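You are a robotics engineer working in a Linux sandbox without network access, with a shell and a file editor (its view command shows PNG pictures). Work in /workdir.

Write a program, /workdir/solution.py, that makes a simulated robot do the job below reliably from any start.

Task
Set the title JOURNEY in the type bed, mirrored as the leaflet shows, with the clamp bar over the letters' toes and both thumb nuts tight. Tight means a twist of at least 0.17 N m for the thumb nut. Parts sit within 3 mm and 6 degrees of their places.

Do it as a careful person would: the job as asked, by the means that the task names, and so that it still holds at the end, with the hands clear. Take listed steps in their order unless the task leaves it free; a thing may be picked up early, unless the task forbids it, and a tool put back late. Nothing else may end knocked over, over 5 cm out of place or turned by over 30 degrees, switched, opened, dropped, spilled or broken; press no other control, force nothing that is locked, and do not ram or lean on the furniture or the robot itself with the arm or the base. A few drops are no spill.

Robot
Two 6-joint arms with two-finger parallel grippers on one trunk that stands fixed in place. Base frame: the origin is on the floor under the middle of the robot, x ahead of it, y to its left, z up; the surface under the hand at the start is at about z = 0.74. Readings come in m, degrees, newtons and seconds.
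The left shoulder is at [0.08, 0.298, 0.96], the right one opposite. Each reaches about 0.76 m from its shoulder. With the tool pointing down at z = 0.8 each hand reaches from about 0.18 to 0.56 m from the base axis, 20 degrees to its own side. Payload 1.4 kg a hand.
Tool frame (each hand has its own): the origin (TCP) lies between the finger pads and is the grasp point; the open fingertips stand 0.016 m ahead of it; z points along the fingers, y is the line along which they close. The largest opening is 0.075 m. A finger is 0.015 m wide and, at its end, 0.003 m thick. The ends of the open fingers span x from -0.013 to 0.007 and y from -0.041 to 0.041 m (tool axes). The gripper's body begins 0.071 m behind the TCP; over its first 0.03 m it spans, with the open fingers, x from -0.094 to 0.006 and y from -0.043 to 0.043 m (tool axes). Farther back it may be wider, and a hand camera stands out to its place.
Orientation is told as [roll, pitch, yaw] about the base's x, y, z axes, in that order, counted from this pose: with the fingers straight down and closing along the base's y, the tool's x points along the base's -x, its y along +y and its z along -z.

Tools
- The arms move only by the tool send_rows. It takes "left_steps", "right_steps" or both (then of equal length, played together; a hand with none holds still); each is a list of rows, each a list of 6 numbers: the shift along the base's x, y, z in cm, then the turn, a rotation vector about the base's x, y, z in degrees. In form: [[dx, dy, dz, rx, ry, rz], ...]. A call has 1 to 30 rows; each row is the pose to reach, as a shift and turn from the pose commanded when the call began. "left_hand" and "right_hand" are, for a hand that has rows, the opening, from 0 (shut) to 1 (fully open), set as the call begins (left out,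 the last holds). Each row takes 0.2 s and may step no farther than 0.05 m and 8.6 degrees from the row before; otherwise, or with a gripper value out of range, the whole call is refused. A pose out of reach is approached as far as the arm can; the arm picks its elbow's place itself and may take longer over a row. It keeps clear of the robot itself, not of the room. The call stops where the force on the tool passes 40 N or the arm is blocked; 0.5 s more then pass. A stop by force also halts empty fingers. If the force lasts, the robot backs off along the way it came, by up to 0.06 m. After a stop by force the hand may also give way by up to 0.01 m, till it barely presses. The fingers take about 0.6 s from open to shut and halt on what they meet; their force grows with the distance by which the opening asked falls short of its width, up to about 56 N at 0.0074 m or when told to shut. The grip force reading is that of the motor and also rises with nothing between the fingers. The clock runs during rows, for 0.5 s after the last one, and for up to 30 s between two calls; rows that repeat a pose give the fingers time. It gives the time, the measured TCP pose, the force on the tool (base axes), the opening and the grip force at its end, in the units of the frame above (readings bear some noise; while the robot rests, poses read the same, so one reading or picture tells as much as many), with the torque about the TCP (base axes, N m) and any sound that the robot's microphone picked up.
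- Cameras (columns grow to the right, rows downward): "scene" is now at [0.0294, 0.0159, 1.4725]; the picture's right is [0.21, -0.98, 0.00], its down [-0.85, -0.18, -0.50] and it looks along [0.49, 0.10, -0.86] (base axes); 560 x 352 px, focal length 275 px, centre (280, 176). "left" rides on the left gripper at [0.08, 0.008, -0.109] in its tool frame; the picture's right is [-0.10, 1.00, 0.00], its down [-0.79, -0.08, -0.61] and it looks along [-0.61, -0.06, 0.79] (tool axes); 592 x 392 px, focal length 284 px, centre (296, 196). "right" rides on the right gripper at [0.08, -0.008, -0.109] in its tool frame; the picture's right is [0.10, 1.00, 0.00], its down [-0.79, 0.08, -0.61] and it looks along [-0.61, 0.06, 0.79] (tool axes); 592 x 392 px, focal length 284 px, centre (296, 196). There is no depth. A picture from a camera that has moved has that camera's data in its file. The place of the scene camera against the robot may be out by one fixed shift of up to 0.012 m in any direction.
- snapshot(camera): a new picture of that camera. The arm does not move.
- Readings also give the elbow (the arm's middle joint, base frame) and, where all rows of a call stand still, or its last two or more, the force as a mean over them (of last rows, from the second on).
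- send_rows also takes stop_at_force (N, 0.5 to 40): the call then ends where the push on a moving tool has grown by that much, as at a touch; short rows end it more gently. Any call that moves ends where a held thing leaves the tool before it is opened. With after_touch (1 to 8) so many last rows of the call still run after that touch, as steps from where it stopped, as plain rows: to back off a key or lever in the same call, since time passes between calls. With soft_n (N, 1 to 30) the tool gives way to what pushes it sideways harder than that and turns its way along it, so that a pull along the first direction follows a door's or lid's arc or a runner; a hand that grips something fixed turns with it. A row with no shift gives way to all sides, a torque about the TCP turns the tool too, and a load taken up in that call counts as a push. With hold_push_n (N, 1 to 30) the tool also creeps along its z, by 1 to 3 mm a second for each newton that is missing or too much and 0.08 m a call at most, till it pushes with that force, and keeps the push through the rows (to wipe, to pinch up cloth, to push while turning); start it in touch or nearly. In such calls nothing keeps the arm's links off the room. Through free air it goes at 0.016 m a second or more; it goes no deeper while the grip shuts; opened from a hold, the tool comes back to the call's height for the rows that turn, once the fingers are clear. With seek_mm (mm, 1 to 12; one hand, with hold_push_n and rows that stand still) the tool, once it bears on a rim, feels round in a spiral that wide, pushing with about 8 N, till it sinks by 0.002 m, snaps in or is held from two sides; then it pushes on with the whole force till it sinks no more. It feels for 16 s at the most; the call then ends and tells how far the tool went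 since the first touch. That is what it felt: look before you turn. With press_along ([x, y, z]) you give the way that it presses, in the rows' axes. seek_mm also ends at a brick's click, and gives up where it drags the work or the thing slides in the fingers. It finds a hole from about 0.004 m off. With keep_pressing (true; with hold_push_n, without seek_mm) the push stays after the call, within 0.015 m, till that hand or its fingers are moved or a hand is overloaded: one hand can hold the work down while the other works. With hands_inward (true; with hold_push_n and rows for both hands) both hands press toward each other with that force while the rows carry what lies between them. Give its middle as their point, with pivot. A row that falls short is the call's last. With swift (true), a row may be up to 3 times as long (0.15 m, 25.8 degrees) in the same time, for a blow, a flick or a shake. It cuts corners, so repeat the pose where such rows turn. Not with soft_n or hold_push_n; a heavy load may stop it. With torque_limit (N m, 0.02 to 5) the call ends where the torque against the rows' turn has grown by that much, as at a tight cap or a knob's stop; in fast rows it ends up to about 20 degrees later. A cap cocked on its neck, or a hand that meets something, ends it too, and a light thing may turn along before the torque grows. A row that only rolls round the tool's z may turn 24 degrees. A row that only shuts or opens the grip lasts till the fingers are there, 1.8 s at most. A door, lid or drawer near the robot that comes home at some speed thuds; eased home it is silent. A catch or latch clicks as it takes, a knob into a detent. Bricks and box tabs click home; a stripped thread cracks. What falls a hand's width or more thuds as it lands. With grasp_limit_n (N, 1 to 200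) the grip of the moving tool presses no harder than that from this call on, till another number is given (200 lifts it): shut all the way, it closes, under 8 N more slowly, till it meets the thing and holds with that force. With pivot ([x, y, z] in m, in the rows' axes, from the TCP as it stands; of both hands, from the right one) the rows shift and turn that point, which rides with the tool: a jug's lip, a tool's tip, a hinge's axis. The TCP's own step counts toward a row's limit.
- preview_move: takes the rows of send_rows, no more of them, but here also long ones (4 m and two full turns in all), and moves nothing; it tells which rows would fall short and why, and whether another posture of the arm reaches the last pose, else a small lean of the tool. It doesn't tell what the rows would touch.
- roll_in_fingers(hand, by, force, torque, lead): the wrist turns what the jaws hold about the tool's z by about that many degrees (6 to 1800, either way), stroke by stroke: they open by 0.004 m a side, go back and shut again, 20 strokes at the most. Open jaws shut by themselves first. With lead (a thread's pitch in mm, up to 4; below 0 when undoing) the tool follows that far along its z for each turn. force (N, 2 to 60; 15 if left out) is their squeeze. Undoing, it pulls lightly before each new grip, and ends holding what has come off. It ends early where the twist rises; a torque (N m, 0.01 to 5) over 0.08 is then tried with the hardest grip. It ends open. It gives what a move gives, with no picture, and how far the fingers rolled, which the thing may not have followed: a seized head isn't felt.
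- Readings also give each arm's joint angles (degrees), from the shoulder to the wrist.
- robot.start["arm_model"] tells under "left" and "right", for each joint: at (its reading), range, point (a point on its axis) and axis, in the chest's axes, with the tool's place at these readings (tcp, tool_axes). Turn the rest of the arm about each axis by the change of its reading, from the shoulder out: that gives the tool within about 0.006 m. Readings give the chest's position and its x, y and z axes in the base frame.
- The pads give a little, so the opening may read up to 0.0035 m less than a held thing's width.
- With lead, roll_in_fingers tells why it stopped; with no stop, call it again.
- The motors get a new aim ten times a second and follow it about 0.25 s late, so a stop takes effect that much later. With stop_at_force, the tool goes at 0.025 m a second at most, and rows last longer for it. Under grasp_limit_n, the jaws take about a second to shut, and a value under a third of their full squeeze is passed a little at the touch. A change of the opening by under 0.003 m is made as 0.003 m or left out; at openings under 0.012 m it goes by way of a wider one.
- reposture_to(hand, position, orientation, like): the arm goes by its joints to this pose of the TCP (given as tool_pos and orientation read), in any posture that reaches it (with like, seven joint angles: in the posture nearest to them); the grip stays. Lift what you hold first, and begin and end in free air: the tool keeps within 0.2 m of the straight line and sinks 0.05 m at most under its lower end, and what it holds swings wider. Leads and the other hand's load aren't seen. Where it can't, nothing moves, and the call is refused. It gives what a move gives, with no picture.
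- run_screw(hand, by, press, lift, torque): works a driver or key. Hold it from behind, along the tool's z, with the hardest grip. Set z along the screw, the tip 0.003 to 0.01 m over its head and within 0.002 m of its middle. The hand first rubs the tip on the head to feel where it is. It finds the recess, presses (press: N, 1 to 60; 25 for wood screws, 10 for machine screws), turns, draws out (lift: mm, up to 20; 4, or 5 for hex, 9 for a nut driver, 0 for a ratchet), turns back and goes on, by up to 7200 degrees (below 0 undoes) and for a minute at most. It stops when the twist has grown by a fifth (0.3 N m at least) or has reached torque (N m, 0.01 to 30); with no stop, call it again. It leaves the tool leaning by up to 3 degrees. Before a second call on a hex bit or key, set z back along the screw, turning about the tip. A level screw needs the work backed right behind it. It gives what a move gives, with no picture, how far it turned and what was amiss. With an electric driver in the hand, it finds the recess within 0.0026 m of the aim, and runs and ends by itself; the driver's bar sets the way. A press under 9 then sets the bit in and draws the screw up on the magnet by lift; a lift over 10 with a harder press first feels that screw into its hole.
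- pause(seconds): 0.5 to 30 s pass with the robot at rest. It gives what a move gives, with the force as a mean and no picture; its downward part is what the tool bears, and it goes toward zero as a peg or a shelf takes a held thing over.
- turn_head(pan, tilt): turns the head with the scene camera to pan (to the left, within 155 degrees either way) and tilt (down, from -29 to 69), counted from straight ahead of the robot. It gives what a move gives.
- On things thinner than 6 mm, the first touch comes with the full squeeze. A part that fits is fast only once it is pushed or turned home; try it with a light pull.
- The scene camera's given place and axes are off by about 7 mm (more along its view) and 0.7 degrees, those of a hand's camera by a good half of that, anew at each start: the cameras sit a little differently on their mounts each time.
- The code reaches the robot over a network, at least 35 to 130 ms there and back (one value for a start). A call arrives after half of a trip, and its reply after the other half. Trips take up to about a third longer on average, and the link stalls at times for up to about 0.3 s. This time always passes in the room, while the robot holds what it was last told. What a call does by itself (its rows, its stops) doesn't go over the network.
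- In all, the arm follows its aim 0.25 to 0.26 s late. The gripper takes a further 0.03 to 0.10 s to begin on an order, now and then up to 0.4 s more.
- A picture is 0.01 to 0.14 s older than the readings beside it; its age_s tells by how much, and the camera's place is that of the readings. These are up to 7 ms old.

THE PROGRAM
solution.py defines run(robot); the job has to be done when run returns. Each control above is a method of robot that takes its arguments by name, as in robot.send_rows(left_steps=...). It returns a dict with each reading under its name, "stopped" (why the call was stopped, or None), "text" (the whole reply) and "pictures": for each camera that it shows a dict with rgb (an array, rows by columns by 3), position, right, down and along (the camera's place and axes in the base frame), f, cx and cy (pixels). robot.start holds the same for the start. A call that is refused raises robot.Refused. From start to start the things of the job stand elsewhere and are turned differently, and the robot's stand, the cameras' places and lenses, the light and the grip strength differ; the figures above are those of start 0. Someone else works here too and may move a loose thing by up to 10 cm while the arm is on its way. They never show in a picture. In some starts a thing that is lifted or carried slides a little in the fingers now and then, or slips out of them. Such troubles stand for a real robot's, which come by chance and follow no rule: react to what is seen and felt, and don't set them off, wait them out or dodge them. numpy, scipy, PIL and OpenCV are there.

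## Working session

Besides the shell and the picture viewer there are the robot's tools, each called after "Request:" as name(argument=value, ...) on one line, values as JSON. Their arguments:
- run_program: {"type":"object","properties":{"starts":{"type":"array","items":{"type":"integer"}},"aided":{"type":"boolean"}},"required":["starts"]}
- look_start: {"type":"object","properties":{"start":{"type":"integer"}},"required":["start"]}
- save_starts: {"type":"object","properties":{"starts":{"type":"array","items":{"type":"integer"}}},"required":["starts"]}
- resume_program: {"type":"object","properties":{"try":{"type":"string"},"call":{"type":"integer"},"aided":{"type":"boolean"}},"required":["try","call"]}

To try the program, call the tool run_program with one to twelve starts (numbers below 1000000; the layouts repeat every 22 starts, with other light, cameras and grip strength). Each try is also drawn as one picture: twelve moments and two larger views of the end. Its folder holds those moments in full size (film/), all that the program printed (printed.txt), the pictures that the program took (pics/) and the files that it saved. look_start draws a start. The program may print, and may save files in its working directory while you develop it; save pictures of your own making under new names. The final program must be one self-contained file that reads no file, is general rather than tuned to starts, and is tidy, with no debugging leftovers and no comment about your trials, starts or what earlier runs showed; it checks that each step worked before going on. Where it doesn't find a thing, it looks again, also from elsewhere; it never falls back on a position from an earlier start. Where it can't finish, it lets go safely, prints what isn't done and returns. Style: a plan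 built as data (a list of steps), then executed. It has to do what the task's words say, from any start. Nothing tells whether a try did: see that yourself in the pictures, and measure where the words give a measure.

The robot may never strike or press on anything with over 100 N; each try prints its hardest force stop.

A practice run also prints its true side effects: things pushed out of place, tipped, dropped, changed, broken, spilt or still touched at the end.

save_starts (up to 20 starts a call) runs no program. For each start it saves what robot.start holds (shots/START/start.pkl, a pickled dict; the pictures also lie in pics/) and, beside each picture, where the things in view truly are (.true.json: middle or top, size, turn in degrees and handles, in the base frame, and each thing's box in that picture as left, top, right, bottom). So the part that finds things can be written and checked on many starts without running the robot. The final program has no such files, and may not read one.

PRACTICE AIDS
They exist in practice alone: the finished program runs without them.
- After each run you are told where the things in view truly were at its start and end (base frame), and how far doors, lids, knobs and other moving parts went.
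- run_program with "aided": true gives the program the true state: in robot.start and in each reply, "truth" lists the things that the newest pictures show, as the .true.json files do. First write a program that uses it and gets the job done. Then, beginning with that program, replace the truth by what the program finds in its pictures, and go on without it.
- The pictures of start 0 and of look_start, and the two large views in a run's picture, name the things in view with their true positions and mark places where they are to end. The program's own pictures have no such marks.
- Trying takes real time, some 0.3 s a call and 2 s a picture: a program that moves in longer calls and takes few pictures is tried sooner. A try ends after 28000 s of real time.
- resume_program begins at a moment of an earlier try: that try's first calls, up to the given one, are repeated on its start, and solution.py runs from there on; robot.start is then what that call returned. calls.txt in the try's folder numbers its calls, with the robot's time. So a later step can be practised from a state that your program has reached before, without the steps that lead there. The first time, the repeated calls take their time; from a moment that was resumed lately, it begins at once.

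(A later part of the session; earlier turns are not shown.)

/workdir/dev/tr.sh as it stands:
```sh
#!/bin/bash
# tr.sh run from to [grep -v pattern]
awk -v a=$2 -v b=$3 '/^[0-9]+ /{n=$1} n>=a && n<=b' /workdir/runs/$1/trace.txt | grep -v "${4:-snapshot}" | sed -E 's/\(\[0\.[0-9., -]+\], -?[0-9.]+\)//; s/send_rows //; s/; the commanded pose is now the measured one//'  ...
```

Request:
run_program(starts=[73,74,75,76,77,78,79,80,81,82,83,84], aided=true)

```text
start 73: the program ran to its end; ended at 460 s after 197 calls; force stops 0; side effects: none; picture: runs/029_start73/film.png
truly, at the start (base frame, m): type bed middle [0.54, 0.009, 0.758], turned 172.0 degrees; wood letter middle [0.547, 0.19, 0.76], turned -92.0 degrees; wood letter middle [0.461, 0.236, 0.76], turned -166.0 degrees; wood letter middle [0.641, 0.261, 0.76], turned 85.0 degrees; wood letter middle [0.54, 0.08, 0.75], turned 86.0 degrees; wood letter middle [0.399, 0.169, 0.752], turned 136.0 degrees; wood letter middle [0.642, 0.129, 0.76], turned -140.0 degrees; wood letter middle [0.641, 0.193, 0.76], turned 122.0 degrees; clamp bar middle [0.558, -0.235, 0.763], turned -74.0 degrees; thumb nut middle [0.442, -0.305, 0.749], turned -99.0 degrees; thumb nut middle [0.461, -0.395, 0.749], turned 3.0 degrees; clamp board middle [0.521, -0.298, 0.744], turned -77.0 degrees; spare letter middle [0.483, 0.13, 0.76], turned -96.0 degrees; spare letter middle [0.547, 0.25, 0.76], turned -87.0 degrees
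truly, at the end (base frame, m): type bed middle [0.373, -0.082, 0.758], turned 172.0 degrees; wood letter middle [0.547, 0.19, 0.76], turned -92.0 degrees; wood letter middle [0.461, 0.236, 0.76], turned -166.0 degrees; wood letter middle [0.641, 0.261, 0.76], turned 85.0 degrees; wood letter middle [0.54, 0.08, 0.75], turned 86.0 degrees; wood letter middle [0.399, 0.169, 0.752], turned 136.0 degrees; wood letter middle [0.642, 0.129, 0.76], turned -140.0 degrees; wood letter middle [0.641, 0.193, 0.76], turned 122.0 degrees; clamp bar middle [0.558, -0.235, 0.763], turned -74.0 degrees; thumb nut middle [0.442, -0.305, 0.749], turned -99.0 degrees; spare letter middle [0.483, 0.13, 0.76], turned -96.0 degrees; letter board middle [0.55, 0.19, 0.744], turned -90.0 degrees; spare letter middle [0.547, 0.25, 0.76], turned -87.0 degrees; title leaflet middle [0.808, 0.025, 0.873], turned -90.0 degrees; clamp board middle [0.521, -0.298, 0.744], turned -77.0 degrees
Trying to draw the bed within reach: the right arm was held up (stopped in row 4 (right hand): the held thing left the tool; the commanded pose is now the measured one). [89]
Trying to draw the bed within reach: the type bed is not to be seen. [108]
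Trying to draw the bed within reach: the type bed is not to be seen. [125]
Trying to draw the bed within reach: the type bed is not to be seen. [142]
Trying to draw the bed within reach: the type bed is not to be seen. [159]
Trying to draw the bed within reach: the type bed is not to be seen. [176]
Trying to draw the bed within reach: the type bed is not to be seen. [193]
Not done: draw the bed within reach; have the bed in order; set the J; set the O; set the U; set the R; set the Y; set the E; set the N; check the row; lay the clamp bar; check the row under the bar; put on the first nut; tighten the first nut; put on the second nut; tighten the second nut; check the whole; take the hands away [197]
end; wall 449 cpu 79

start 74: the program ran to its end; ended at 1292 s after 742 calls; force stops 0; side effects: none; picture: runs/029_start74/film.png
truly, at the start (base frame, m): type bed middle [0.475, -0.008, 0.758], turned 22.0 degrees; wood letter middle [0.306, 0.254, 0.752], turned 127.0 degrees; wood letter middle [0.394, 0.343, 0.756], turned 42.0 degrees; wood letter middle [0.549, 0.32, 0.76], turned 2.0 degrees; wood letter middle [0.596, 0.276, 0.76], turned -7.0 degrees; wood letter middle [0.497, 0.245, 0.76], turned -119.0 degrees; wood letter middle [0.571, 0.221, 0.76], turned 163.0 degrees; wood letter middle [0.503, 0.18, 0.76], turned 94.0 degrees; clamp bar middle [0.534, -0.262, 0.761], turned -78.0 degrees; thumb nut middle [0.412, -0.413, 0.757], turned 76.0 degrees; thumb nut middle [0.464, -0.364, 0.757], turned -132.0 degrees; clamp board middle [0.458, -0.293, 0.744], turned -88.0 degrees; spare letter middle [0.497, 0.3, 0.76], turned -87.0 degrees; spare letter middle [0.433, 0.18, 0.76], turned -96.0 degrees; letter board middle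 [0.5, 0.24, 0.744], turned -90.0 degrees; title leaflet middle [0.728, -0.127, 0.873], turned -93.0 degrees
truly, at the end (base frame, m): type bed middle [0.367, -0.076, 0.758], turned 25.0 degrees; wood letter middle [0.42, -0.039, 0.764], turned 25.0 degrees; wood letter middle [0.403, -0.047, 0.764], turned 25.0 degrees; wood letter middle [0.383, -0.056, 0.764], turned 25.0 degrees; wood letter middle [0.365, -0.065, 0.764], turned 25.0 degrees; wood letter middle [0.346, -0.074, 0.764], turned 25.0 degrees; wood letter middle [0.327, -0.083, 0.764], turned 25.0 degrees; wood letter middle [0.308, -0.092, 0.764], turned 25.0 degrees; clamp bar middle [0.373, -0.089, 0.772], turned 25.0 degrees; thumb nut middle [0.465, -0.046, 0.774], turned -11.0 degrees; thumb nut middle [0.282, -0.132, 0.774], turned -19.0 degrees; clamp board middle [0.458, -0.293, 0.744], turned -88.0 degrees; spare letter middle [0.497, 0.3, 0.76], turned -87.0 degrees; letter board middle [0.5, 0.24, 0.744], turned -90.0 degrees; spare letter middle [0.433, 0.18, 0.76], turned -96.0 degrees
Trying to tighten the second nut: the second nut is stuck before it is down on the bar. [672]
Trying to tighten the second nut: the right arm was held up (stopped in row 11 (right hand): the held thing left the tool; the commanded pose is now the measured one). [690]
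Done. [742]
end; wall 1600 cpu 69

start 75: the program ran to its end; ended at 818 s after 350 calls; force stops 0; side effects: none; picture: runs/029_start75/film.png
truly, at the start (base frame, m): type bed middle [0.478, -0.069, 0.758], turned 142.0 degrees; wood letter middle [0.485, 0.231, 0.76], turned -145.0 degrees; wood letter middle [0.502, 0.314, 0.751], turned 72.0 degrees; wood letter middle [0.572, 0.308, 0.75], turned 105.0 degrees; wood letter middle [0.663, 0.21, 0.756], turned -112.0 degrees; wood letter middle [0.374, 0.207, 0.752], turned 105.0 degrees; wood letter middle [0.543, 0.151, 0.76], turned 10.0 degrees; wood letter middle [0.609, 0.085, 0.757], turned -178.0 degrees; clamp bar middle [0.552, -0.354, 0.763], turned -96.0 degrees; thumb nut middle [0.443, -0.279, 0.752], turned 87.0 degrees; thumb nut middle [0.472, -0.452, 0.757], turned -179.0 degrees; spare letter middle [0.547, 0.25, 0.76], turned -87.0 degrees; clamp board middle [0.519, -0.35, 0.744], turned -96.0 degrees; spare letter middle [0.483, 0.13, 0.76], turned -96.0 degrees; letter board middle [0.55, 0.19, 0.744], turned -90.0 degrees
truly, at the end (base frame, m): type bed middle [0.385, -0.073, 0.758], turned 140.0 degrees; wood letter middle [0.328, -0.041, 0.764], turned 140.0 degrees; wood letter middle [0.343, -0.053, 0.764], turned 140.0 degrees; wood letter middle [0.36, -0.067, 0.764], turned 140.0 degrees; wood letter middle [0.697, 0.121, 0.752], turned -128.0 degrees; wood letter middle [0.374, 0.207, 0.752], turned 105.0 degrees; wood letter middle [0.543, 0.151, 0.76], turned 10.0 degrees; wood letter middle [0.609, 0.085, 0.757], turned -178.0 degrees; spare letter middle [0.483, 0.13, 0.76], turned -96.0 degrees; letter board middle [0.55, 0.19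, 0.744], turned -90.0 degrees; spare letter middle [0.547, 0.25, 0.76], turned -87.0 degrees
Trying to set the R: neither hand can get at the R. [270]
Trying to set the R: neither hand can get at the R. [282]
Trying to set the R: neither hand can get at the R. [294]
Trying to set the R: neither hand can get at the R. [306]
Trying to set the R: neither hand can get at the R. [318]
Trying to set the R: neither hand can get at the R. [330]
Trying to set the R: neither hand can get at the R. [342]
Not done: set the R; set the Y; set the E; set the N; check the row; lay the clamp bar; check the row under the bar; put on the first nut; tighten the first nut; put on the second nut; tighten the second nut; check the whole; take the hands away [350]
end; wall 915 cpu 201

start 76: the program ran to its end; ended at 1542 s after 823 calls; force stops 0; side effects: none; picture: runs/029_start76/film.png
truly, at the start (base frame, m): type bed middle [0.484, 0.065, 0.758], turned 167.0 degrees; wood letter middle [0.427, 0.394, 0.752], turned -100.0 degrees; wood letter middle [0.333, 0.314, 0.752], turned 85.0 degrees; wood letter middle [0.661, 0.339, 0.756], turned 39.0 degrees; wood letter middle [0.638, 0.194, 0.76], turned 47.0 degrees; wood letter middle [0.441, 0.279, 0.757], turned -97.0 degrees; wood letter middle [0.643, 0.27, 0.76], turned 83.0 degrees; wood letter middle [0.596, 0.335, 0.76], turned -147.0 degrees; clamp bar middle [0.558, -0.229, 0.763], turned -86.0 degrees; thumb nut middle [0.506, -0.128, 0.757], turned -105.0 degrees; thumb nut middle [0.482, -0.313, 0.757], turned -133.0 degrees; clamp board middle [0.526, -0.232, 0.744], turned -86.0 degrees; spare letter middle [0.547, 0.35, 0.76], turned -87.0 degrees; spare letter middle [0.483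, 0.23, 0.76], turned -96.0 degrees
truly, at the end (base frame, m): type bed middle [0.369, -0.081, 0.758], turned 170.0 degrees; wood letter middle [0.304, -0.081, 0.764], turned 170.0 degrees; wood letter middle [0.323, -0.085, 0.764], turned 170.0 degrees; wood letter middle [0.344, -0.088, 0.764], turned 170.0 degrees; wood letter middle [0.364, -0.092, 0.764], turned 170.0 degrees; wood letter middle [0.386, -0.096, 0.764], turned 170.0 degrees; wood letter middle [0.406, -0.1, 0.764], turned 170.0 degrees; wood letter middle [0.426, -0.103, 0.764], turned 170.0 degrees; clamp bar middle [0.373, -0.067, 0.772], turned -10.0 degrees; thumb nut middle [0.272, -0.05, 0.774], turned -141.0 degrees; thumb nut middle [0.471, -0.085, 0.774], turned -50.0 degrees; spare letter middle [0.547, 0.35, 0.76], turned -87.0 degrees; den door knob middle [0.298, -0.941, 0.935], turned to -0.0 degrees (shut 0.0, open 50.0); spare letter middle [0.483, 0.23, 0.76], turned -96.0 degrees; letter board middle [0.55, 0.29, 0.744], turned -90.0 degrees
truly, parts that move: den door knob turns from 0 (shut) to 50 (open) degrees: -0 at the start, -0 to -0 on the way, -0 at the end
Trying to set the Y: the Y doesn't go into its place. [343]
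Trying to set the E: the left arm was held up (out of reach). [418]
Trying to lay the clamp bar: something keeps the fingers from the bar. [510]
Done. [823]
end; wall 1848 cpu 82

start 77: the program ran to its end; ended at 1476 s after 822 calls; force stops 0; side effects: none; picture: runs/029_start77/film.png
truly, at the start (base frame, m): type bed middle [0.463, -0.051, 0.758], turned 144.0 degrees; wood letter middle [0.36, 0.19, 0.752], turned 76.0 degrees; wood letter middle [0.46, 0.24, 0.76], turned -50.0 degrees; wood letter middle [0.66, 0.256, 0.756], turned -150.0 degrees; wood letter middle [0.551, 0.068, 0.75], turned -41.0 degrees; wood letter middle [0.542, 0.194, 0.76], turned 72.0 degrees; wood letter middle [0.646, 0.155, 0.76], turned -72.0 degrees; wood letter middle [0.618, 0.104, 0.76], turned 108.0 degrees; clamp bar middle [0.57, -0.218, 0.763], turned 14.0 degrees; thumb nut middle [0.508, -0.463, 0.749], turned 89.0 degrees; thumb nut middle [0.426, -0.313, 0.752], turned 85.0 degrees; clamp board middle [0.506, -0.305, 0.744], turned -91.0 degrees; spare letter middle [0.483, 0.13, 0.76], turned -96.0 degrees; spare letter middle [0.547, 0.25, 0.76], turned -87.0 degrees
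truly, at the end (base frame, m): type bed middle [0.397, -0.058, 0.758], turned 143.0 degrees; wood letter middle [0.339, -0.028, 0.764], turned 143.0 degrees; wood letter middle [0.354, -0.04, 0.764], turned 143.0 degrees; wood letter middle [0.372, -0.052, 0.764], turned 143.0 degrees; wood letter middle [0.387, -0.065, 0.764], turned 143.0 degrees; wood letter middle [0.406, -0.079, 0.764], turned 143.0 degrees; wood letter middle [0.421, -0.091, 0.764], turned 143.0 degrees; wood letter middle [0.438, -0.103, 0.764], turned 143.0 degrees; clamp bar middle [0.405, -0.046, 0.772], turned 142.0 degrees; thumb nut middle [0.325, 0.015, 0.774], turned 86.0 degrees; thumb nut middle [0.486, -0.107, 0.774], turned -138.0 degrees; clamp board middle [0.506, -0.305, 0.744], turned -91.0 degrees
Trying to set the N: the N doesn't go down into the bed. [419]
Done. [822]
end; wall 1881 cpu 114

start 78: the program ran to its end; ended at 731 s after 294 calls; force stops 0; side effects: none; picture: runs/029_start78/film.png
truly, at the start (base frame, m): type bed middle [0.461, 0.033, 0.758], turned 168.0 degrees; wood letter middle [0.374, 0.249, 0.748], turned -173.0 degrees; wood letter middle [0.423, 0.327, 0.76], turned 119.0 degrees; wood letter middle [0.509, 0.237, 0.76], turned 83.0 degrees; wood letter middle [0.561, 0.18, 0.76], turned -88.0 degrees; wood letter middle [0.237, 0.321, 0.752], turned -139.0 degrees; wood letter middle [0.567, 0.147, 0.76], turned 95.0 degrees; wood letter middle [0.615, 0.142, 0.755], turned 3.0 degrees; clamp bar middle [0.411, -0.325, 0.763], turned 49.0 degrees; thumb nut middle [0.39, -0.178, 0.751], turned 112.0 degrees; clamp board middle [0.465, -0.282, 0.744], turned -90.0 degrees; spare letter middle [0.497, 0.3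, 0.76], turned -87.0 degrees; spare letter middle [0.433, 0.18, 0.76], turned -96.0 degrees; letter board middle [0.5, 0.24, 0.744], turned -90.0 degrees
truly, at the end (base frame, m): type bed middle [0.461, 0.033, 0.758], turned 168.0 degrees; wood letter middle [0.374, 0.249, 0.748], turned -173.0 degrees; wood letter middle [0.423, 0.327, 0.76], turned 119.0 degrees; wood letter middle [0.509, 0.237, 0.76], turned 83.0 degrees; wood letter middle [0.561, 0.18, 0.76], turned -88.0 degrees; wood letter middle [0.237, 0.321, 0.752], turned -139.0 degrees; wood letter middle [0.567, 0.147, 0.76], turned 95.0 degrees; wood letter middle [0.615, 0.142, 0.755], turned 3.0 degrees; clamp bar middle [0.411, -0.325, 0.763], turned 49.0 degrees; thumb nut middle [0.39, -0.178, 0.751], turned 112.0 degrees; spare letter middle [0.433, 0.18, 0.76], turned -96.0 degrees; clamp board middle [0.465, -0.282, 0.744], turned -90.0 degrees; letter board middle [0.5, 0.24, 0.744], turned -90.0 degrees; spare letter middle [0.497, 0.3, 0.76], turned -87.0 degrees; title leaflet middle [0.758, -0.032, 0.873], turned -95.0 degrees
Trying to find the type bed: the sightings of the type bed don't agree. [43]
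Trying to find the type bed: the right arm was held up (it fell short). [84]
Trying to find the type bed: the right arm was held up (it fell short). [124]
Trying to find the type bed: the right arm was held up (it fell short). [164]
Trying to find the type bed: the right arm was held up (it fell short). [204]
Trying to find the type bed: the right arm was held up (it fell short). [244]
Trying to find the type bed: the sightings of the type bed don't agree. [290]
Not done: find the type bed; find the parts; draw the bed within reach; have the bed in order; set the J; set the O; set the U; set the R; set the Y; set the E; set the N; check the row; lay the clamp bar; check the row under the bar; put on the first nut; tighten the first nut; put on the second nut; tighten the second nut; check the whole; take the hands away [294]
end; wall 568 cpu 41

start 79: the program ran to its end; ended at 1397 s after 776 calls; force stops 0; side effects: none; picture: runs/029_start79/film.png
truly, at the start (base frame, m): type bed middle [0.418, -0.042, 0.758], turned 38.0 degrees; wood letter middle [0.251, 0.194, 0.752], turned 12.0 degrees; wood letter middle [0.451, 0.312, 0.751], turned -79.0 degrees; wood letter middle [0.585, 0.251, 0.76], turned -128.0 degrees; wood letter middle [0.506, 0.314, 0.75], turned -66.0 degrees; wood letter middle [0.363, 0.183, 0.752], turned 13.0 degrees; wood letter middle [0.598, 0.157, 0.76], turned 14.0 degrees; wood letter middle [0.513, 0.112, 0.76], turned -162.0 degrees; clamp bar middle [0.471, -0.258, 0.763], turned 176.0 degrees; thumb nut middle [0.4, -0.368, 0.752], turned 116.0 degrees; thumb nut middle [0.471, -0.345, 0.757], turned -17.0 degrees; spare letter middle [0.433, 0.13, 0.76], turned -96.0 degrees; clamp board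 middle [0.475, -0.329, 0.744], turned -59.0 degrees; spare letter middle [0.497, 0.25, 0.76], turned -87.0 degrees; letter board middle [0.5, 0.19, 0.744], turned -90.0 degrees
truly, at the end (base frame, m): type bed middle [0.359, -0.078, 0.758], turned 40.0 degrees; wood letter middle [0.401, -0.028, 0.764], turned 40.0 degrees; wood letter middle [0.386, -0.04, 0.764], turned 40.0 degrees; wood letter middle [0.369, -0.054, 0.764], turned 40.0 degrees; wood letter middle [0.354, -0.067, 0.764], turned 40.0 degrees; wood letter middle [0.338, -0.08, 0.764], turned 40.0 degrees; wood letter middle [0.322, -0.094, 0.764], turned 41.0 degrees; wood letter middle [0.306, -0.107, 0.764], turned 40.0 degrees; clamp bar middle [0.367, -0.089, 0.772], turned 40.0 degrees; thumb nut middle [0.291, -0.153, 0.774], turned -15.0 degrees; thumb nut middle [0.446, -0.024, 0.774], turned 156.0 degrees; clamp board middle [0.475, -0.329, 0.744], turned -59.0 degrees; spare letter middle [0.497, 0.25, 0.76], turned -87.0 degrees
Trying to put on the first nut: the right arm was held up (stopped in row 4 (right hand): the held thing left the tool; the commanded pose is now the measured one). [439]
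Done. [776]
end; wall 1671 cpu 105

start 80: the program ran to its end; ended at 765 s after 357 calls; force stops 0; side effects: none; picture: runs/029_start80/film.png
truly, at the start (base frame, m): type bed middle [0.421, -0.123, 0.758], turned 85.0 degrees; wood letter middle [0.362, 0.142, 0.752], turned 5.0 degrees; wood letter middle [0.312, 0.246, 0.752], turned -121.0 degrees; wood letter middle [0.58, 0.205, 0.76], turned -26.0 degrees; wood letter middle [0.531, 0.022, 0.75], turned -88.0 degrees; wood letter middle [0.274, 0.134, 0.752], turned 148.0 degrees; wood letter middle [0.585, 0.094, 0.76], turned -30.0 degrees; wood letter middle [0.445, 0.032, 0.756], turned -8.0 degrees; clamp bar middle [0.501, -0.462, 0.763], turned -101.0 degrees; thumb nut middle [0.408, -0.487, 0.757], turned 23.0 degrees; thumb nut middle [0.447, -0.31, 0.757], turned 169.0 degrees; clamp board middle [0.467, -0.402, 0.744], turned -91.0 degrees; spare letter middle [0.497, 0.2, 0.76], turned -87.0 degrees; letter board middle [0.5, 0.14, 0.744], turned -90.0 degrees; spare letter middle [0.433, 0.08, 0.76], turned -96.0 degrees; title leaflet middle [0.736, -0.117, 0.873], turned -86.0 degrees
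truly, at the end (base frame, m): type bed middle [0.399, -0.119, 0.758], turned 85.0 degrees; wood letter middle [0.393, -0.055, 0.764], turned 85.0 degrees; wood letter middle [0.392, -0.074, 0.764], turned 85.0 degrees; wood letter middle [0.391, -0.098, 0.764], turned 86.0 degrees; wood letter middle [0.336, 0.134, 0.75], turned 31.0 degrees; wood letter middle [0.274, 0.134, 0.752], turned 148.0 degrees; wood letter middle [0.585, 0.094, 0.76], turned -30.0 degrees; wood letter middle [0.445, 0.032, 0.756], turned -8.0 degrees; clamp bar middle [0.501, -0.462, 0.763], turned -101.0 degrees; thumb nut middle [0.408, -0.487, 0.757], turned 23.0 degrees; spare letter middle [0.433, 0.08, 0.76], turned -96.0 degrees; letter board middle [0.5, 0.14, 0.744], turned -90.0 degrees; spare letter middle [0.497, 0.2, 0.76], turned -87.0 degrees; title leaflet middle [0.736, -0.117, 0.873], turned -86.0 degrees; clamp board middle [0.467, -0.402, 0.744], turned -91.0 degrees
Trying to set the R: the left arm was held up (out of reach). [296]
Trying to set the R: the left arm was held up (out of reach). [305]
Trying to set the R: the left arm was held up (out of reach). [314]
Trying to set the R: the left arm was held up (out of reach). [323]
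Trying to set the R: the left arm was held up (out of reach). [332]
Trying to set the R: the left arm was held up (out of reach). [341]
Trying to set the R: the left arm was held up (out of reach). [350]
Not done: set the R; set the Y; set the E; set the N; check the row; lay the clamp bar; check the row under the bar; put on the first nut; tighten the first nut; put on the second nut; tighten the second nut; check the whole; take the hands away [357]
end; wall 773 cpu 118

start 81: the program ran to its end; ended at 1737 s after 979 calls; force stops 0; side effects: none; picture: runs/029_start81/film.png
truly, at the start (base frame, m): type bed middle [0.496, -0.023, 0.758], turned -171.0 degrees; wood letter middle [0.434, 0.193, 0.76], turned 125.0 degrees; wood letter middle [0.422, 0.274, 0.76], turned -86.0 degrees; wood letter middle [0.622, 0.24, 0.75], turned -167.0 degrees; wood letter middle [0.551, 0.149, 0.76], turned 7.0 degrees; wood letter middle [0.332, 0.215, 0.752], turned -124.0 degrees; wood letter middle [0.557, 0.281, 0.76], turned -101.0 degrees; wood letter middle [0.559, 0.083, 0.756], turned 15.0 degrees; clamp bar middle [0.507, -0.361, 0.763], turned -85.0 degrees; thumb nut middle [0.458, -0.364, 0.757], turned 0.0 degrees; thumb nut middle [0.374, -0.402, 0.749], turned 114.0 degrees; spare letter middle [0.497, 0.25, 0.76], turned -87.0 degrees; spare letter middle [0.433, 0.13, 0.76], turned -96.0 degrees; clamp board middle [0.475, -0.364, 0.744], turned -85.0 degrees; letter board middle [0.5, 0.19, 0.744], turned -90.0 degrees
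truly, at the end (base frame, m): type bed middle [0.354, -0.094, 0.758], turned -171.0 degrees; wood letter middle [0.293, -0.114, 0.764], turned -171.0 degrees; wood letter middle [0.311, -0.112, 0.764], turned -171.0 degrees; wood letter middle [0.333, -0.108, 0.764], turned -171.0 degrees; wood letter middle [0.352, -0.105, 0.764], turned -171.0 degrees; wood letter middle [0.375, -0.102, 0.764], turned -171.0 degrees; wood letter middle [0.394, -0.099, 0.764], turned -171.0 degrees; wood letter middle [0.415, -0.095, 0.764], turned -171.0 degrees; clamp bar middle [0.351, -0.079, 0.772], turned 9.0 degrees; thumb nut middle [0.252, -0.095, 0.774], turned 135.0 degrees; thumb nut middle [0.451, -0.064, 0.774], turned 73.0 degrees; clamp board middle [0.475, -0.364, 0.744], turned -85.0 degrees; spare letter middle [0.497, 0.25, 0.76], turned -87.0 degrees
Trying to set the U: the U doesn't go into its place. [268]
Trying to have the bed in order: not in place: O. [290]
Trying to put on the first nut: the right fingers shut to 1 mm on something 25 mm wide. [643]
Done. [979]
end; wall 2104 cpu 147

start 82: the program ran to its end; ended at 1607 s after 882 calls; force stops 0; side effects: none; picture: runs/029_start82/film.png
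truly, at the start (base frame, m): type bed middle [0.443, -0.06, 0.758], turned -162.0 degrees; wood letter middle [0.494, 0.302, 0.748], turned 117.0 degrees; wood letter middle [0.347, 0.231, 0.752], turned -142.0 degrees; wood letter middle [0.539, 0.143, 0.76], turned 17.0 degrees; wood letter middle [0.592, 0.133, 0.76], turned 178.0 degrees; wood letter middle [0.519, 0.207, 0.76], turned -61.0 degrees; wood letter middle [0.661, 0.212, 0.756], turned 91.0 degrees; wood letter middle [0.636, 0.063, 0.752], turned -102.0 degrees; clamp bar middle [0.458, -0.301, 0.763], turned -1.0 degrees; thumb nut middle [0.449, -0.401, 0.757], turned -67.0 degrees; clamp board middle [0.501, -0.339, 0.744], turned -79.0 degrees; spare letter middle [0.483, 0.13, 0.76], turned -96.0 degrees; spare letter middle [0.547, 0.25, 0.76], turned -87.0 degrees
truly, at the end (base frame, m): type bed middle [0.357, -0.105, 0.758], turned -163.0 degrees; wood letter middle [0.299, -0.135, 0.764], turned -163.0 degrees; wood letter middle [0.317, -0.13, 0.764], turned -163.0 degrees; wood letter middle [0.338, -0.123, 0.764], turned -163.0 degrees; wood letter middle [0.357, -0.117, 0.764], turned -162.0 degrees; wood letter middle [0.378, -0.111, 0.764], turned -163.0 degrees; wood letter middle [0.397, -0.105, 0.764], turned -163.0 degrees; wood letter middle [0.417, -0.099, 0.764], turned -163.0 degrees; clamp bar middle [0.352, -0.092, 0.772], turned -163.0 degrees; thumb nut middle [0.449, -0.062, 0.774], turned -101.0 degrees; thumb nut middle [0.256, -0.121, 0.774], turned 25.0 degrees; clamp board middle [0.501, -0.34, 0.744], turned -79.0 degrees
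Trying to set the J: the left fingers shut to 31 mm on something 26 mm wide. [102]
Trying to set the J: the left arm was held up (out of reach). [133]
Withdrawing: the left arm was held up (out of reach). [137]
Withdrawing: the left arm was held up (out of reach). [141]
Withdrawing: the left arm was held up (out of reach). [145]
Withdrawing: the left arm was held up (out of reach). [149]
Done. [882]
end; wall 1934 cpu 131

start 83: the program ran to its end; ended at 1461 s after 885 calls; force stops 0; side effects: type o is still touched; picture: runs/029_start83/film.png
truly, at the start (base frame, m): type bed middle [0.443, 0.127, 0.758], turned 176.0 degrees; wood letter middle [0.399, 0.341, 0.752], turned -174.0 degrees; wood letter middle [0.349, 0.338, 0.752], turned -167.0 degrees; wood letter middle [0.588, 0.341, 0.76], turned 170.0 degrees; wood letter middle [0.586, 0.22, 0.75], turned 57.0 degrees; wood letter middle [0.428, 0.441, 0.751], turned 160.0 degrees; wood letter middle [0.64, 0.461, 0.749], turned -59.0 degrees; wood letter middle [0.531, 0.305, 0.76], turned -79.0 degrees; clamp bar middle [0.492, -0.088, 0.763], turned 176.0 degrees; thumb nut middle [0.435, -0.16, 0.751], turned -160.0 degrees; thumb nut middle [0.475, -0.23, 0.757], turned 61.0 degrees; clamp board middle [0.51, -0.165, 0.744], turned -98.0 degrees; spare letter middle [0.547, 0.4, 0.76], turned -87.0 degrees; spare letter middle [0.483, 0.28, 0.76], turned -96.0 degrees; letter board middle [0.55, 0.34, 0.744], turned -90.0 degrees
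truly, at the end (base frame, m): type bed middle [0.344, -0.069, 0.758], turned 177.0 degrees; wood letter middle [0.28, -0.077, 0.764], turned 178.0 degrees; wood letter middle [0.299, -0.073, 0.765], turned 178.0 degrees; wood letter middle [0.322, -0.068, 0.768], turned 177.0 degrees; wood letter middle [0.428, 0.441, 0.751], turned 160.0 degrees; clamp bar middle [0.482, -0.146, 0.763], turned -179.0 degrees; thumb nut middle [0.435, -0.173, 0.751], turned 151.0 degrees; thumb nut middle [0.49, -0.301, 0.757], turned 72.0 degrees; clamp board middle [0.514, -0.237, 0.744], turned -86.0 degrees; den door knob middle [0.298, -0.891, 0.935], turned to -0.0 degrees (shut 0.0, open 50.0); spare letter middle [0.483, 0.28, 0.76], turned -96.0 degrees
truly, parts that move: den door knob turns from 0 (shut) to 50 (open) degrees: -0 at the start, -0 to -0 on the way, -0 at the end
Trying to set the Y: the Y couldn't be lined up with the bed. [278]
Trying to set the E: the E doesn't go into its place. [435]
Trying to set the E: the left arm was held up (it fell short). [487]
Trying to have the bed in order: not in place: Y. [508]
Trying to set the Y: the Y couldn't be lined up with the bed. [615]
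Trying to have the bed in order: not in place: U, R. [636]
Trying to set the R: not in place: R. [716]
Trying to set the R: the left arm was held up (out of reach). [787]
Trying to have the bed in order: not in place: O, U. [808]
Trying to have the bed in order: something keeps the fingers from the U. [824]
Trying to have the bed in order: something keeps the fingers from the U. [843]
Trying to have the bed in order: something keeps the fingers from the U. [862]
Trying to have the bed in order: something keeps the fingers from the U. [881]
Not done: have the bed in order; set the O; set the U; set the R; set the Y; set the E; set the N; check the row; lay the clamp bar; check the row under the bar; put on the first nut; tighten the first nut; put on the second nut; tighten the second nut; check the whole; take the hands away [885]
end; wall 1620 cpu 123

start 84: the program ran to its end; ended at 738 s after 461 calls; force stops 0; side effects: none; picture: runs/029_start84/film.png
truly, at the start (base frame, m): type bed middle [0.409, -0.094, 0.758], turned 84.0 degrees; wood letter middle [0.46, 0.15, 0.76], turned -17.0 degrees; wood letter middle [0.467, 0.244, 0.757], turned -161.0 degrees; wood letter middle [0.575, 0.233, 0.76], turned 146.0 degrees; wood letter middle [0.388, 0.095, 0.752], turned 0.0 degrees; wood letter middle [0.364, 0.23, 0.752], turned -60.0 degrees; wood letter middle [0.523, 0.245, 0.756], turned 45.0 degrees; wood letter middle [0.575, 0.051, 0.76], turned -42.0 degrees; clamp bar middle [0.531, -0.35, 0.763], turned -119.0 degrees; thumb nut middle [0.459, -0.518, 0.752], turned 4.0 degrees; thumb nut middle [0.388, -0.274, 0.75], turned -171.0 degrees; spare letter middle [0.433, 0.08, 0.76], turned -96.0 degrees; spare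 letter middle [0.497, 0.2, 0.76], turned -87.0 degrees; clamp board middle [0.462, -0.38, 0.744], turned -91.0 degrees; letter board middle [0.5, 0.14, 0.744], turned -90.0 degrees
truly, at the end (base frame, m): type bed middle [0.353, -0.098, 0.758], turned 85.0 degrees; wood letter middle [0.347, -0.034, 0.764], turned 85.0 degrees; wood letter middle [0.345, -0.053, 0.764], turned 85.0 degrees; wood letter middle [0.343, -0.074, 0.764], turned 85.0 degrees; wood letter middle [0.341, -0.094, 0.764], turned 85.0 degrees; wood letter middle [0.34, -0.115, 0.764], turned 86.0 degrees; wood letter middle [0.338, -0.136, 0.764], turned 85.0 degrees; wood letter middle [0.336, -0.157, 0.764], turned 85.0 degrees; clamp bar middle [0.531, -0.35, 0.763], turned -119.0 degrees; thumb nut middle [0.388, -0.274, 0.75], turned -171.0 degrees; spare letter middle [0.433, 0.08, 0.76], turned -96.0 degrees; letter board middle [0.5, 0.14, 0.744], turned -90.0 degrees; clamp board middle [0.462, -0.38, 0.744], turned -91.0 degrees; spare letter middle [0.497, 0.2, 0.76], turned -87.0 degrees; title leaflet middle [0.749, -0.057, 0.873], turned -86.0 degrees
Trying to check the row: the right camera can't be brought to look there. [429]
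Trying to have the bed in order: the right camera can't be brought to look there. [433]
Trying to have the bed in order: the right camera can't be brought to look there. [437]
Trying to have the bed in order: the right camera can't be brought to look there. [441]
Trying to have the bed in order: the right camera can't be brought to look there. [445]
Trying to have the bed in order: the right camera can't be brought to look there. [449]
Trying to have the bed in order: the right camera can't be brought to look there. [453]
Trying to have the bed in order: the right camera can't be brought to look there. [457]
Not done: have the bed in order; check the row; lay the clamp bar; check the row under the bar; put on the first nut; tighten the first nut; put on the second nut; tighten the second nut; check the whole; take the hands away [461]
end; wall 806 cpu 69
```

```bash
cd /workdir && W=170 dev/tr.sh 029_start73 68 108
```

```text
68 2r[-0.02, -0.1, -0.06, -0.02, 0.1, 0.15] [0.4779, -0.0157, 0.7701] [2.6, 2.2, 0.1] 0.019 
69 2r[-0.01, 0.09, 0.09, 0.02, -0.11, -0.19] [0.4776, -0.0155, 0.7699] [-1.8, -0.1, 0.0] 0.019 
70 2r[0.01, 0.07, 0.1, 0.02, -0.11, -0.19] [0.4786, -0.014, 0.7723] [-0.7, -0.5, -0.1] 0.019 
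71 2r[-0.06, -0.03, -0.07, -0.04, -0.04, 0.08] [0.4773, -0.014, 0.7705] [-4.2, -2.8, 1.2] 0.019 
   # reach miss [-0.0, 0.2, -0.1, -0.5, 0.5, -0.8] lag [-0.0, -0.2, -0.0, -0.7, -0.7, -1.2]
72 3r[0.0, 0.0, 0.0, 0.0, 0.0, 0.0] grasp_limit_n=200 right_hand=0.0 [0.4777, -0.0143, 0.7708] [-1.3, -0.9, 1.2] 0.0078 
73 4r[-1.41, -0.76, 0.16, 0.0, 0.0, 0.0] [0.4757, -0.0155, 0.7702] [3.6, 3.0, 0.8] 0.0078 
74 4r[-1.41, -0.75, 0.21, -1.31, 2.18, -0.23] [0.4746, -0.0159, 0.7699] [2.4, 1.2, -2.5] 0.0078 
75 4r[-1.41, -0.76, 0.23, -1.29, 2.9, -0.18] [0.4715, -0.0173, 0.7708] [7.6, 5.4, -6.4] 0.0078 
76 4r[-1.4, -0.78, 0.17, -0.99, 2.79, -0.11] [0.4659, -0.0214, 0.7705] [7.3, 3.5, -4.6] 0.0078 
77 4r[-1.43, -0.71, 0.25, -0.61, 2.09, -0.09] [0.4557, -0.0283, 0.7707] [8.0, 3.8, -4.4] 0.0078 
78 4r[-1.48, -0.62, 0.25, -0.54, 1.36, -0.13] [0.4432, -0.0342, 0.7711] [7.6, 4.2, -5.2] 0.0078 
79 4r[-1.45, -0.68, 0.23, -0.34, 0.45, 0.09] [0.4257, -0.0439, 0.7719] [5.4, 1.3, -7.6] 0.0078 
80 4r[-1.46, -0.66, 0.15, 0.16, -0.59, 0.68] [0.4102, -0.0516, 0.773] [6.9, 2.9, -6.5] 0.0078 
81 4r[-1.44, -0.7, 0.06, 0.24, -0.6, 0.93] [0.3958, -0.0587, 0.7735] [7.9, 1.9, -7.4] 0.0078 
82 4r[-1.42, -0.74, 0.02, 0.4, 0.03, 0.63] [0.3813, -0.0668, 0.774] [7.4, 2.9, -7.9] 0.0078 
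83 4r[-1.43, -0.72, -0.03, 0.26, 0.21, 0.28] [0.3673, -0.0746, 0.7744] [5.8, 1.1, -6.8] 0.0078 
84 4r[-1.44, -0.71, -0.06, 0.28, -0.28, -0.03] [0.3558, -0.0804, 0.7751] [7.7, 1.9, -7.9] 0.0076 
85 4r[-1.42, -0.73, -0.1, -0.04, 0.33, -0.01] [0.3403, -0.0872, 0.7756] [6.8, 1.5, -6.5] 0.0076 
86 4r[-1.37, -0.83, -0.15, 0.17, 0.06, 0.03] [0.3278, -0.0936, 0.7758] [7.3, 2.9, -5.4] 0.0076 
87 4r[-1.36, -0.85, -0.15, -0.34, 0.45, -0.07] [0.3183, -0.0992, 0.776] [7.8, 2.1, -6.1] 0.0076 
88 4r[-1.38, -0.82, -0.14, -0.68, 0.89, -0.06] [0.3069, -0.1044, 0.7761] [7.1, 2.6, -6.1] 0.0076 
89 4r[-1.35, -0.87, -0.13, -0.57, 0.55, -0.03] [0.2378, -0.1427, 0.7794] [-1.0, -0.2, 0.9] 0.0 stopped in row 4 (right hand): the held thing left the tool
   # PRINT Trying to draw the bed within reach: the right arm was held up (stopped in row 4 (right hand): the held thing left the tool).
90 pause seconds=0.5 [0.2383, -0.1432, 0.7794] [0.8, -0.9, 0.7] 0.0 
91 1r[0.09, -0.14, -0.16, -0.14, -0.01, 0.2] [0.2202, 0.528, 0.9467] [0.0, -0.2, -0.2] 0.075 
92 pause seconds=0.5 [0.2383, -0.1431, 0.7794] [-0.8, -0.4, -0.2] 0.0 
93 1r[0.05, -0.04, 0.0, -0.11, -0.09, -0.1] [0.2385, -0.1431, 0.7792] [0.3, 0.3, 0.1] 0.0 
94 3r[0.0, 0.0, 0.0, 0.0, 0.0, 0.0] right_hand=0.147 [0.2385, -0.1431, 0.7792] [-0.6, 0.4, 0.0] 0.0109 
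95 4r[0.22, 0.58, 4.45, 0.0, -0.02, 0.0] [0.2395, -0.1376, 0.8217] [-0.4, -0.3, -0.7] 0.0109 
   # STEP 2 draw the bed within reach
96 20r[22.99, 12.4, -0.82, 6.0, -12.04, -1.22] right_hand=0.25 [0.4684, -0.0112, 0.8163] [1.2, -0.1, 0.4] 0.019 
   # bed False 0.25 [540.2, 18.1, 740.7] 172.75 0.22  
98 15r[4.75, 0.65, 7.05, 22.18, -0.28, -71.01] [0.5182, -0.0066, 0.8821] [1.6, 0.0, -0.8] 0.019 
   # bed False 0.46 [540.2, 18.1, 740.7] 172.75 0.22  
   # bed False 0.46 [540.2, 18.1, 740.7] 172.75 0.22  
100 15r[-5.57, 0.67, -2.78, -29.57, -9.41, 83.8] [0.463, 0.0003, 0.8602] [-3.2, -3.5, -1.1] 0.019 
101 15r[1.24, 1.82, 1.67, -38.94, -2.08, 79.77] [0.4748, 0.0173, 0.8768] [0.4, 0.4, -0.2] 0.019 
   # bed False 0.27 [540.2, 18.1, 740.7] 172.75 0.22  
   # bed False 0.27 [540.2, 18.1, 740.7] 172.75 0.22  
103 15r[-0.12, -3.75, -4.14, 48.33, 12.13, -74.83] [0.4737, -0.0193, 0.8306] [0.4, -0.5, -0.5] 0.019 
104 15r[3.08, -4.55, 2.29, 45.93, 33.36, -72.89] [0.5034, -0.0653, 0.8544] [2.4, 1.9, -1.6] 0.019 
105 1r[0.0, 0.0, 0.0, 0.0, 0.0, 0.0] [0.5034, -0.065, 0.8545] [0.8, 0.4, 0.0] 0.019 
   # bed False 0.28 [540.2, 18.1, 740.7] 172.75 0.22  
   # bed False 0.27 [540.2, 18.1, 740.7] 172.75 0.22  
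107 13r[1.36, 5.81, 2.97, -27.01, 9.42, -6.71] [0.5161, -0.007, 0.8871] [-2.1, -0.1, -0.5] 0.019 
   # bed False 0.46 [540.2, 18.1, 740.7] 172.75 0.22  
   # bed False 0.46 [540.2, 18.1, 740.7] 172.75 0.22  
   # PRINT Trying to draw the bed within reach: the type bed is not to be seen.
```

```bash
cd /workdir && W=150 dev/tr.sh 029_start78 1 86 | cut -c1-150 | tail -60
```

```text
9 10r[-2.7, -0.34, -0.15, 27.4, -14.53, -39.29] left_hand=1.0 [0.3708, 0.0615, 0.8485] [0.4, 0.8, -1.9] 0.0752 
11 15r[0.24, 4.22, -0.76, -54.67, 27.88, 61.0] left_hand=1.0 [0.3721, 0.1039, 0.8424] [-0.1, -0.6, -1.2] 0.0752 
12 15r[1.09, -1.64, 0.73, -51.97, 42.83, 75.88] left_hand=1.0 [0.3836, 0.0862, 0.8499] [-1.8, 0.7, 0.9] 0.0752 
13 10r[4.28, 1.53, 1.88, -25.97, 28.97, 37.52] left_hand=1.0 [0.4269, 0.1014, 0.8704] [-0.2, -0.2, 0.7] 0.0752 
15 15r[-2.87, -2.77, -2.64, 36.91, -30.23, -65.32] left_hand=1.0 [0.3981, 0.0737, 0.8442] [1.3, -0.9, 0.8] 0.0752 
16 15r[1.75, -2.16, -0.82, 37.28, -14.09, -91.86] left_hand=1.0 [0.4146, 0.0534, 0.8362] [-2.2, 1.6, 0.4] 0.0752 
17 8r[0.65, -3.95, 0.64, 17.53, 1.1, -37.66] left_hand=1.0 [0.4221, 0.0135, 0.8416] [-0.8, 0.2, 0.4] 0.0752 
19 18r[-0.81, 2.88, -0.05, -53.03, -3.51, 71.59] left_hand=1.0 [0.4138, 0.0418, 0.8392] [1.4, -1.2, -1.7] 0.0752 
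21 15r[-0.41, -1.1, 2.5, -27.73, 28.31, 77.31] left_hand=1.0 [0.4081, 0.03, 0.8653] [0.4, -1.1, 0.0] 0.0752 
22 10r[3.41, 0.79, 2.47, -12.26, 14.75, 50.34] left_hand=1.0 [0.4437, 0.0386, 0.8921] [-0.4, 0.0, -0.5] 0.0752 
24 24r[-22.37, 49.13, 5.96, 13.35, 10.6, -31.84] [0.2212, 0.5299, 0.9492] [1.0, 0.3, 1.0] 0.0752 
25 15r[21.83, 16.75, -3.75, -5.1, -5.63, 62.54] right_hand=1.0 [0.4378, -0.362, 0.9131] [2.4, 0.3, -0.4] 0.0752 
26 16r[-1.06, 38.01, -5.57, -1.13, -8.73, 66.99] right_hand=1.0 [0.4281, 0.0167, 0.8581] [0.4, -0.1, 0.2] 0.0752 
28 15r[-0.93, -0.37, -0.59, 33.05, 24.75, -74.21] right_hand=1.0 [0.4179, 0.0142, 0.848] [-2.0, -0.4, -0.3] 0.0752 
29 14r[1.55, -3.2, 4.17, 33.32, 36.91, -54.13] right_hand=1.0 [0.4337, -0.0172, 0.8897] [0.7, 0.5, -0.5] 0.0752 
31 15r[-5.84, 1.54, -3.27, -39.33, -54.65, 54.78] right_hand=1.0 [0.3762, -0.0023, 0.8585] [0.4, 0.1, 0.5] 0.0752 
32 15r[-0.1, -0.38, 0.53, -55.2, -50.76, 66.16] right_hand=1.0 [0.3756, -0.0064, 0.8676] [-1.4, -0.7, 0.9] 0.0752 
33 10r[-1.55, 2.88, 2.13, -34.8, -23.9, 31.37] right_hand=1.0 [0.359, 0.0215, 0.8859] [-0.2, 0.7, -0.3] 0.0752 
35 15r[5.29, 0.72, -2.6, 41.31, 36.91, -57.16] right_hand=1.0 [0.412, 0.03, 0.8623] [1.3, 0.9, 0.0] 0.0752 
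36 15r[4.05, 1.15, 1.04, 29.06, 41.76, -85.16] right_hand=1.0 [0.4524, 0.0419, 0.8722] [-3.0, -2.3, 0.7] 0.0752 
37 8r[3.35, -1.06, 2.78, 5.43, 19.72, -36.02] right_hand=1.0 [0.5081, 0.043, 0.9039] [-7.1, -3.1, -1.7] 0.0752 
39 14r[-2.69, -2.26, 0.82, 9.92, -11.16, 0.16] right_hand=1.0 [0.4618, 0.0098, 0.9097] [2.1, 1.5, 0.1] 0.0752 
41 15r[-6.31, 1.09, -1.45, -26.22, -50.68, 61.47] right_hand=1.0 [0.3964, 0.0182, 0.8909] [1.9, 0.2, 0.4] 0.0752 
42 5r[-0.61, -0.15, 0.43, -7.51, -11.48, 12.43] right_hand=1.0 [0.3906, 0.016, 0.8947] [1.2, 0.8, 0.8] 0.0752 
   # PRINT Trying to find the type bed: the sightings of the type bed don't agree.
44 pause seconds=0.5 [0.3906, 0.016, 0.8948] [0.2, 0.4, 0.0] 0.0752 
45 1r[0.08, -0.04, -0.07, -0.08, 0.06, 0.3] [0.2209, 0.5295, 0.9493] [-0.2, -0.2, -0.1] 0.0752 
46 pause seconds=0.5 [0.3905, 0.0161, 0.8948] [0.5, 0.0, 0.1] 0.0752 
47 1r[0.07, -0.1, -0.18, -0.27, 0.55, -0.14] [0.391, 0.0144, 0.8943] [2.1, 0.5, -0.1] 0.0752 
   # STEP 0 find the type bed
48 15r[2.37, -39.22, 1.65, -7.97, 22.23, -50.04] [0.4137, -0.3751, 0.9101] [1.4, 0.1, -0.7] 0.0752 
49 12r[-19.42, -15.39, 3.87, 9.96, 14.79, -38.61] [0.2199, -0.5305, 0.9486] [0.0, -0.1, 1.3] 0.0752 
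50 turn_head pan=0 tilt=54 [0.2199, -0.5305, 0.9486] [0.5, -0.3, 0.0] 0.0752 
52 26r[28.43, -48.77, -9.88, -1.63, -1.06, 34.33] left_hand=1.0 [0.5054, 0.042, 0.8491] [-0.5, 0.2, 0.1] 0.0752 
54 15r[-7.44, -0.31, -1.25, 15.12, -14.01, -87.01] left_hand=1.0 [0.431, 0.039, 0.8361] [2.5, -1.1, -0.7] 0.0752 
55 15r[-3.0, 2.63, 1.66, 40.03, -18.14, -89.02] left_hand=1.0 [0.401, 0.065, 0.8527] [1.3, -1.3, -0.7] 0.0752 
56 10r[-2.99, -0.4, -0.41, 28.26, -14.52, -40.0] left_hand=1.0 [0.3711, 0.0617, 0.8486] [0.6, -0.1, -0.2] 0.0752 
58 15r[0.25, 4.2, -0.74, -54.68, 28.0, 60.92] left_hand=1.0 [0.3723, 0.1035, 0.8414] [-1.6, 0.7, 1.2] 0.0752 
59 15r[1.09, -1.62, 0.76, -52.02, 43.0, 75.73] left_hand=1.0 [0.3827, 0.0873, 0.8511] [0.8, -0.2, -0.1] 0.0752 
60 10r[4.27, 1.55, 1.9, -26.02, 29.05, 37.4] left_hand=1.0 [0.4266, 0.1021, 0.8698] [-0.9, -0.6, 0.5] 0.0752 
62 15r[-2.86, -2.8, -2.7, 36.94, -30.37, -65.17] left_hand=1.0 [0.398, 0.0742, 0.8437] [-2.3, 1.7, -0.2] 0.0752 
63 15r[1.74, -2.17, -0.86, 37.26, -14.3, -91.8] left_hand=1.0 [0.4157, 0.0533, 0.836] [-1.8, 3.2, 0.4] 0.0752 
64 8r[0.65, -3.95, 0.63, 17.5, 1.03, -37.67] left_hand=1.0 [0.4229, 0.014, 0.8407] [0.1, -0.5, 2.0] 0.0752 
66 18r[-0.81, 2.87, 0.02, -52.9, -3.46, 71.61] left_hand=1.0 [0.4137, 0.0426, 0.8391] [0.7, -0.3, -0.5] 0.0752 
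68 15r[-0.41, -1.11, 2.5, -27.75, 28.4, 77.28] left_hand=1.0 [0.4112, 0.0304, 0.8665] [1.9, -0.9, -0.4] 0.0752 
69 10r[3.41, 0.79, 2.47, -12.28, 14.81, 50.32] left_hand=1.0 [0.4445, 0.0383, 0.8924] [0.9, 0.0, -0.4] 0.0752 
71 24r[-22.41, 49.12, 5.97, 13.44, 10.59, -31.88] [0.2216, 0.529, 0.9487] [-0.1, 0.0, 0.6] 0.0752 
72 15r[21.86, 16.75, -3.74, -5.1, -5.63, 62.54] right_hand=1.0 [0.4399, -0.3625, 0.9146] [-2.0, 0.1, -1.4] 0.0752 
73 16r[-1.05, 38.06, -5.57, -1.13, -8.73, 66.99] right_hand=1.0 [0.4279, 0.0158, 0.8563] [-1.6, -0.4, -0.1] 0.0752 
75 15r[-0.97, -0.57, -0.29, 33.07, 23.88, -74.27] right_hand=1.0 [0.4182, 0.0128, 0.8522] [3.2, 1.2, -0.4] 0.0752 
76 14r[1.41, -3.28, 3.99, 33.9, 35.67, -54.55] right_hand=1.0 [0.4314, -0.0198, 0.8927] [1.2, 0.5, 0.4] 0.0752 
78 15r[-5.72, 1.47, -3.12, -40.53, -53.31, 55.07] right_hand=1.0 [0.3749, -0.0062, 0.8595] [-0.1, -1.4, -0.7] 0.0752 
79 15r[-0.06, -0.29, 0.67, -56.33, -49.4, 66.11] right_hand=1.0 [0.3759, -0.0092, 0.8711] [-0.4, -0.5, 0.4] 0.0752 
80 10r[-1.54, 3.03, 2.17, -35.25, -23.27, 31.32] right_hand=1.0 [0.36, 0.0209, 0.8894] [0.8, 0.1, 0.9] 0.0752 
82 15r[5.29, 0.74, -2.74, 41.95, 36.27, -56.99] right_hand=1.0 [0.4121, 0.0302, 0.8658] [-1.6, -2.4, 0.3] 0.0752 
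83 15r[3.98, 1.19, 1.08, 29.66, 41.07, -85.23] right_hand=1.0 [0.4521, 0.0422, 0.875] [-3.2, -0.5, -0.8] 0.0752 
84 8r[3.3, -1.04, 2.72, 5.6, 19.49, -36.13] right_hand=1.0 [0.511, 0.0458, 0.9115] [-6.2, -2.6, -2.4] 0.0752 
   # PRINT Trying to find the type bed: the right arm was held up (it fell short).
85 pause seconds=0.5 [0.512, 0.0471, 0.9135] [2.4, 1.7, -0.6] 0.0752 
86 1r[0.13, -0.1, -0.11, 0.0, -0.0, 0.0] [0.2219, 0.5286, 0.9484] [-0.2, -0.3, 0.4] 0.0752 
```

```bash
cd /workdir && ls runs/029_start78 | head -30; ls runs/029_start78/film runs/029_start78/pics | head -60 | tr '\n' ' '; sed -n '35,40p' runs/029_start78/calls.txt | cut -c1-300
```

```text
calls.txt
film
film.png
pics
printed.txt
solution.py
step00_call0.pkl
step00_call128.pkl
step00_call168.pkl
step00_call208.pkl
step00_call248.pkl
step00_call47.pkl
step00_call88.pkl
step99_call294.pkl
trace.txt
runs/029_start78/film: 00_0s.png 01_37s.png 02_64s.png 03_107s.png 04_145s.png 05_190s.png 06_264s.png 07_323s.png 08_424s.png 09_583s.png 10_627s.png 11_731s.png  runs/029_start78/pics: 000_left.json 000_left.png 000_right.json 000_right.png 000_scene.json 000_scene.png 005_scene.json 005_scene.png 008_left.json 008_left.png 013_left.json 013_left.png 019_left.json 019_left.png 024_left.json 024_left.png 027_left.json 027_left.png 031_left.json 031_left.png 037_right.json 037_right.png 041_right.json 041_right.png 046_right.json 046_right.png 052_right.json 052_right.png 054_right.json 054_right.png 058_right.json 058_right.png 068_scene.json 068_scene.png 071_left.json 071_left.png 076_left.json 076_left.png 081_left.json 081_left.png 086_left.json 086_left.png 088_left.json 088_left.png 092_left.json 35 93.2 s send_rows
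36 96.8 s send_rows
37 98.9 s send_rows
38 99.0 s snapshot
39 102.8 s send_rows
40 102.9 s snapshot
```

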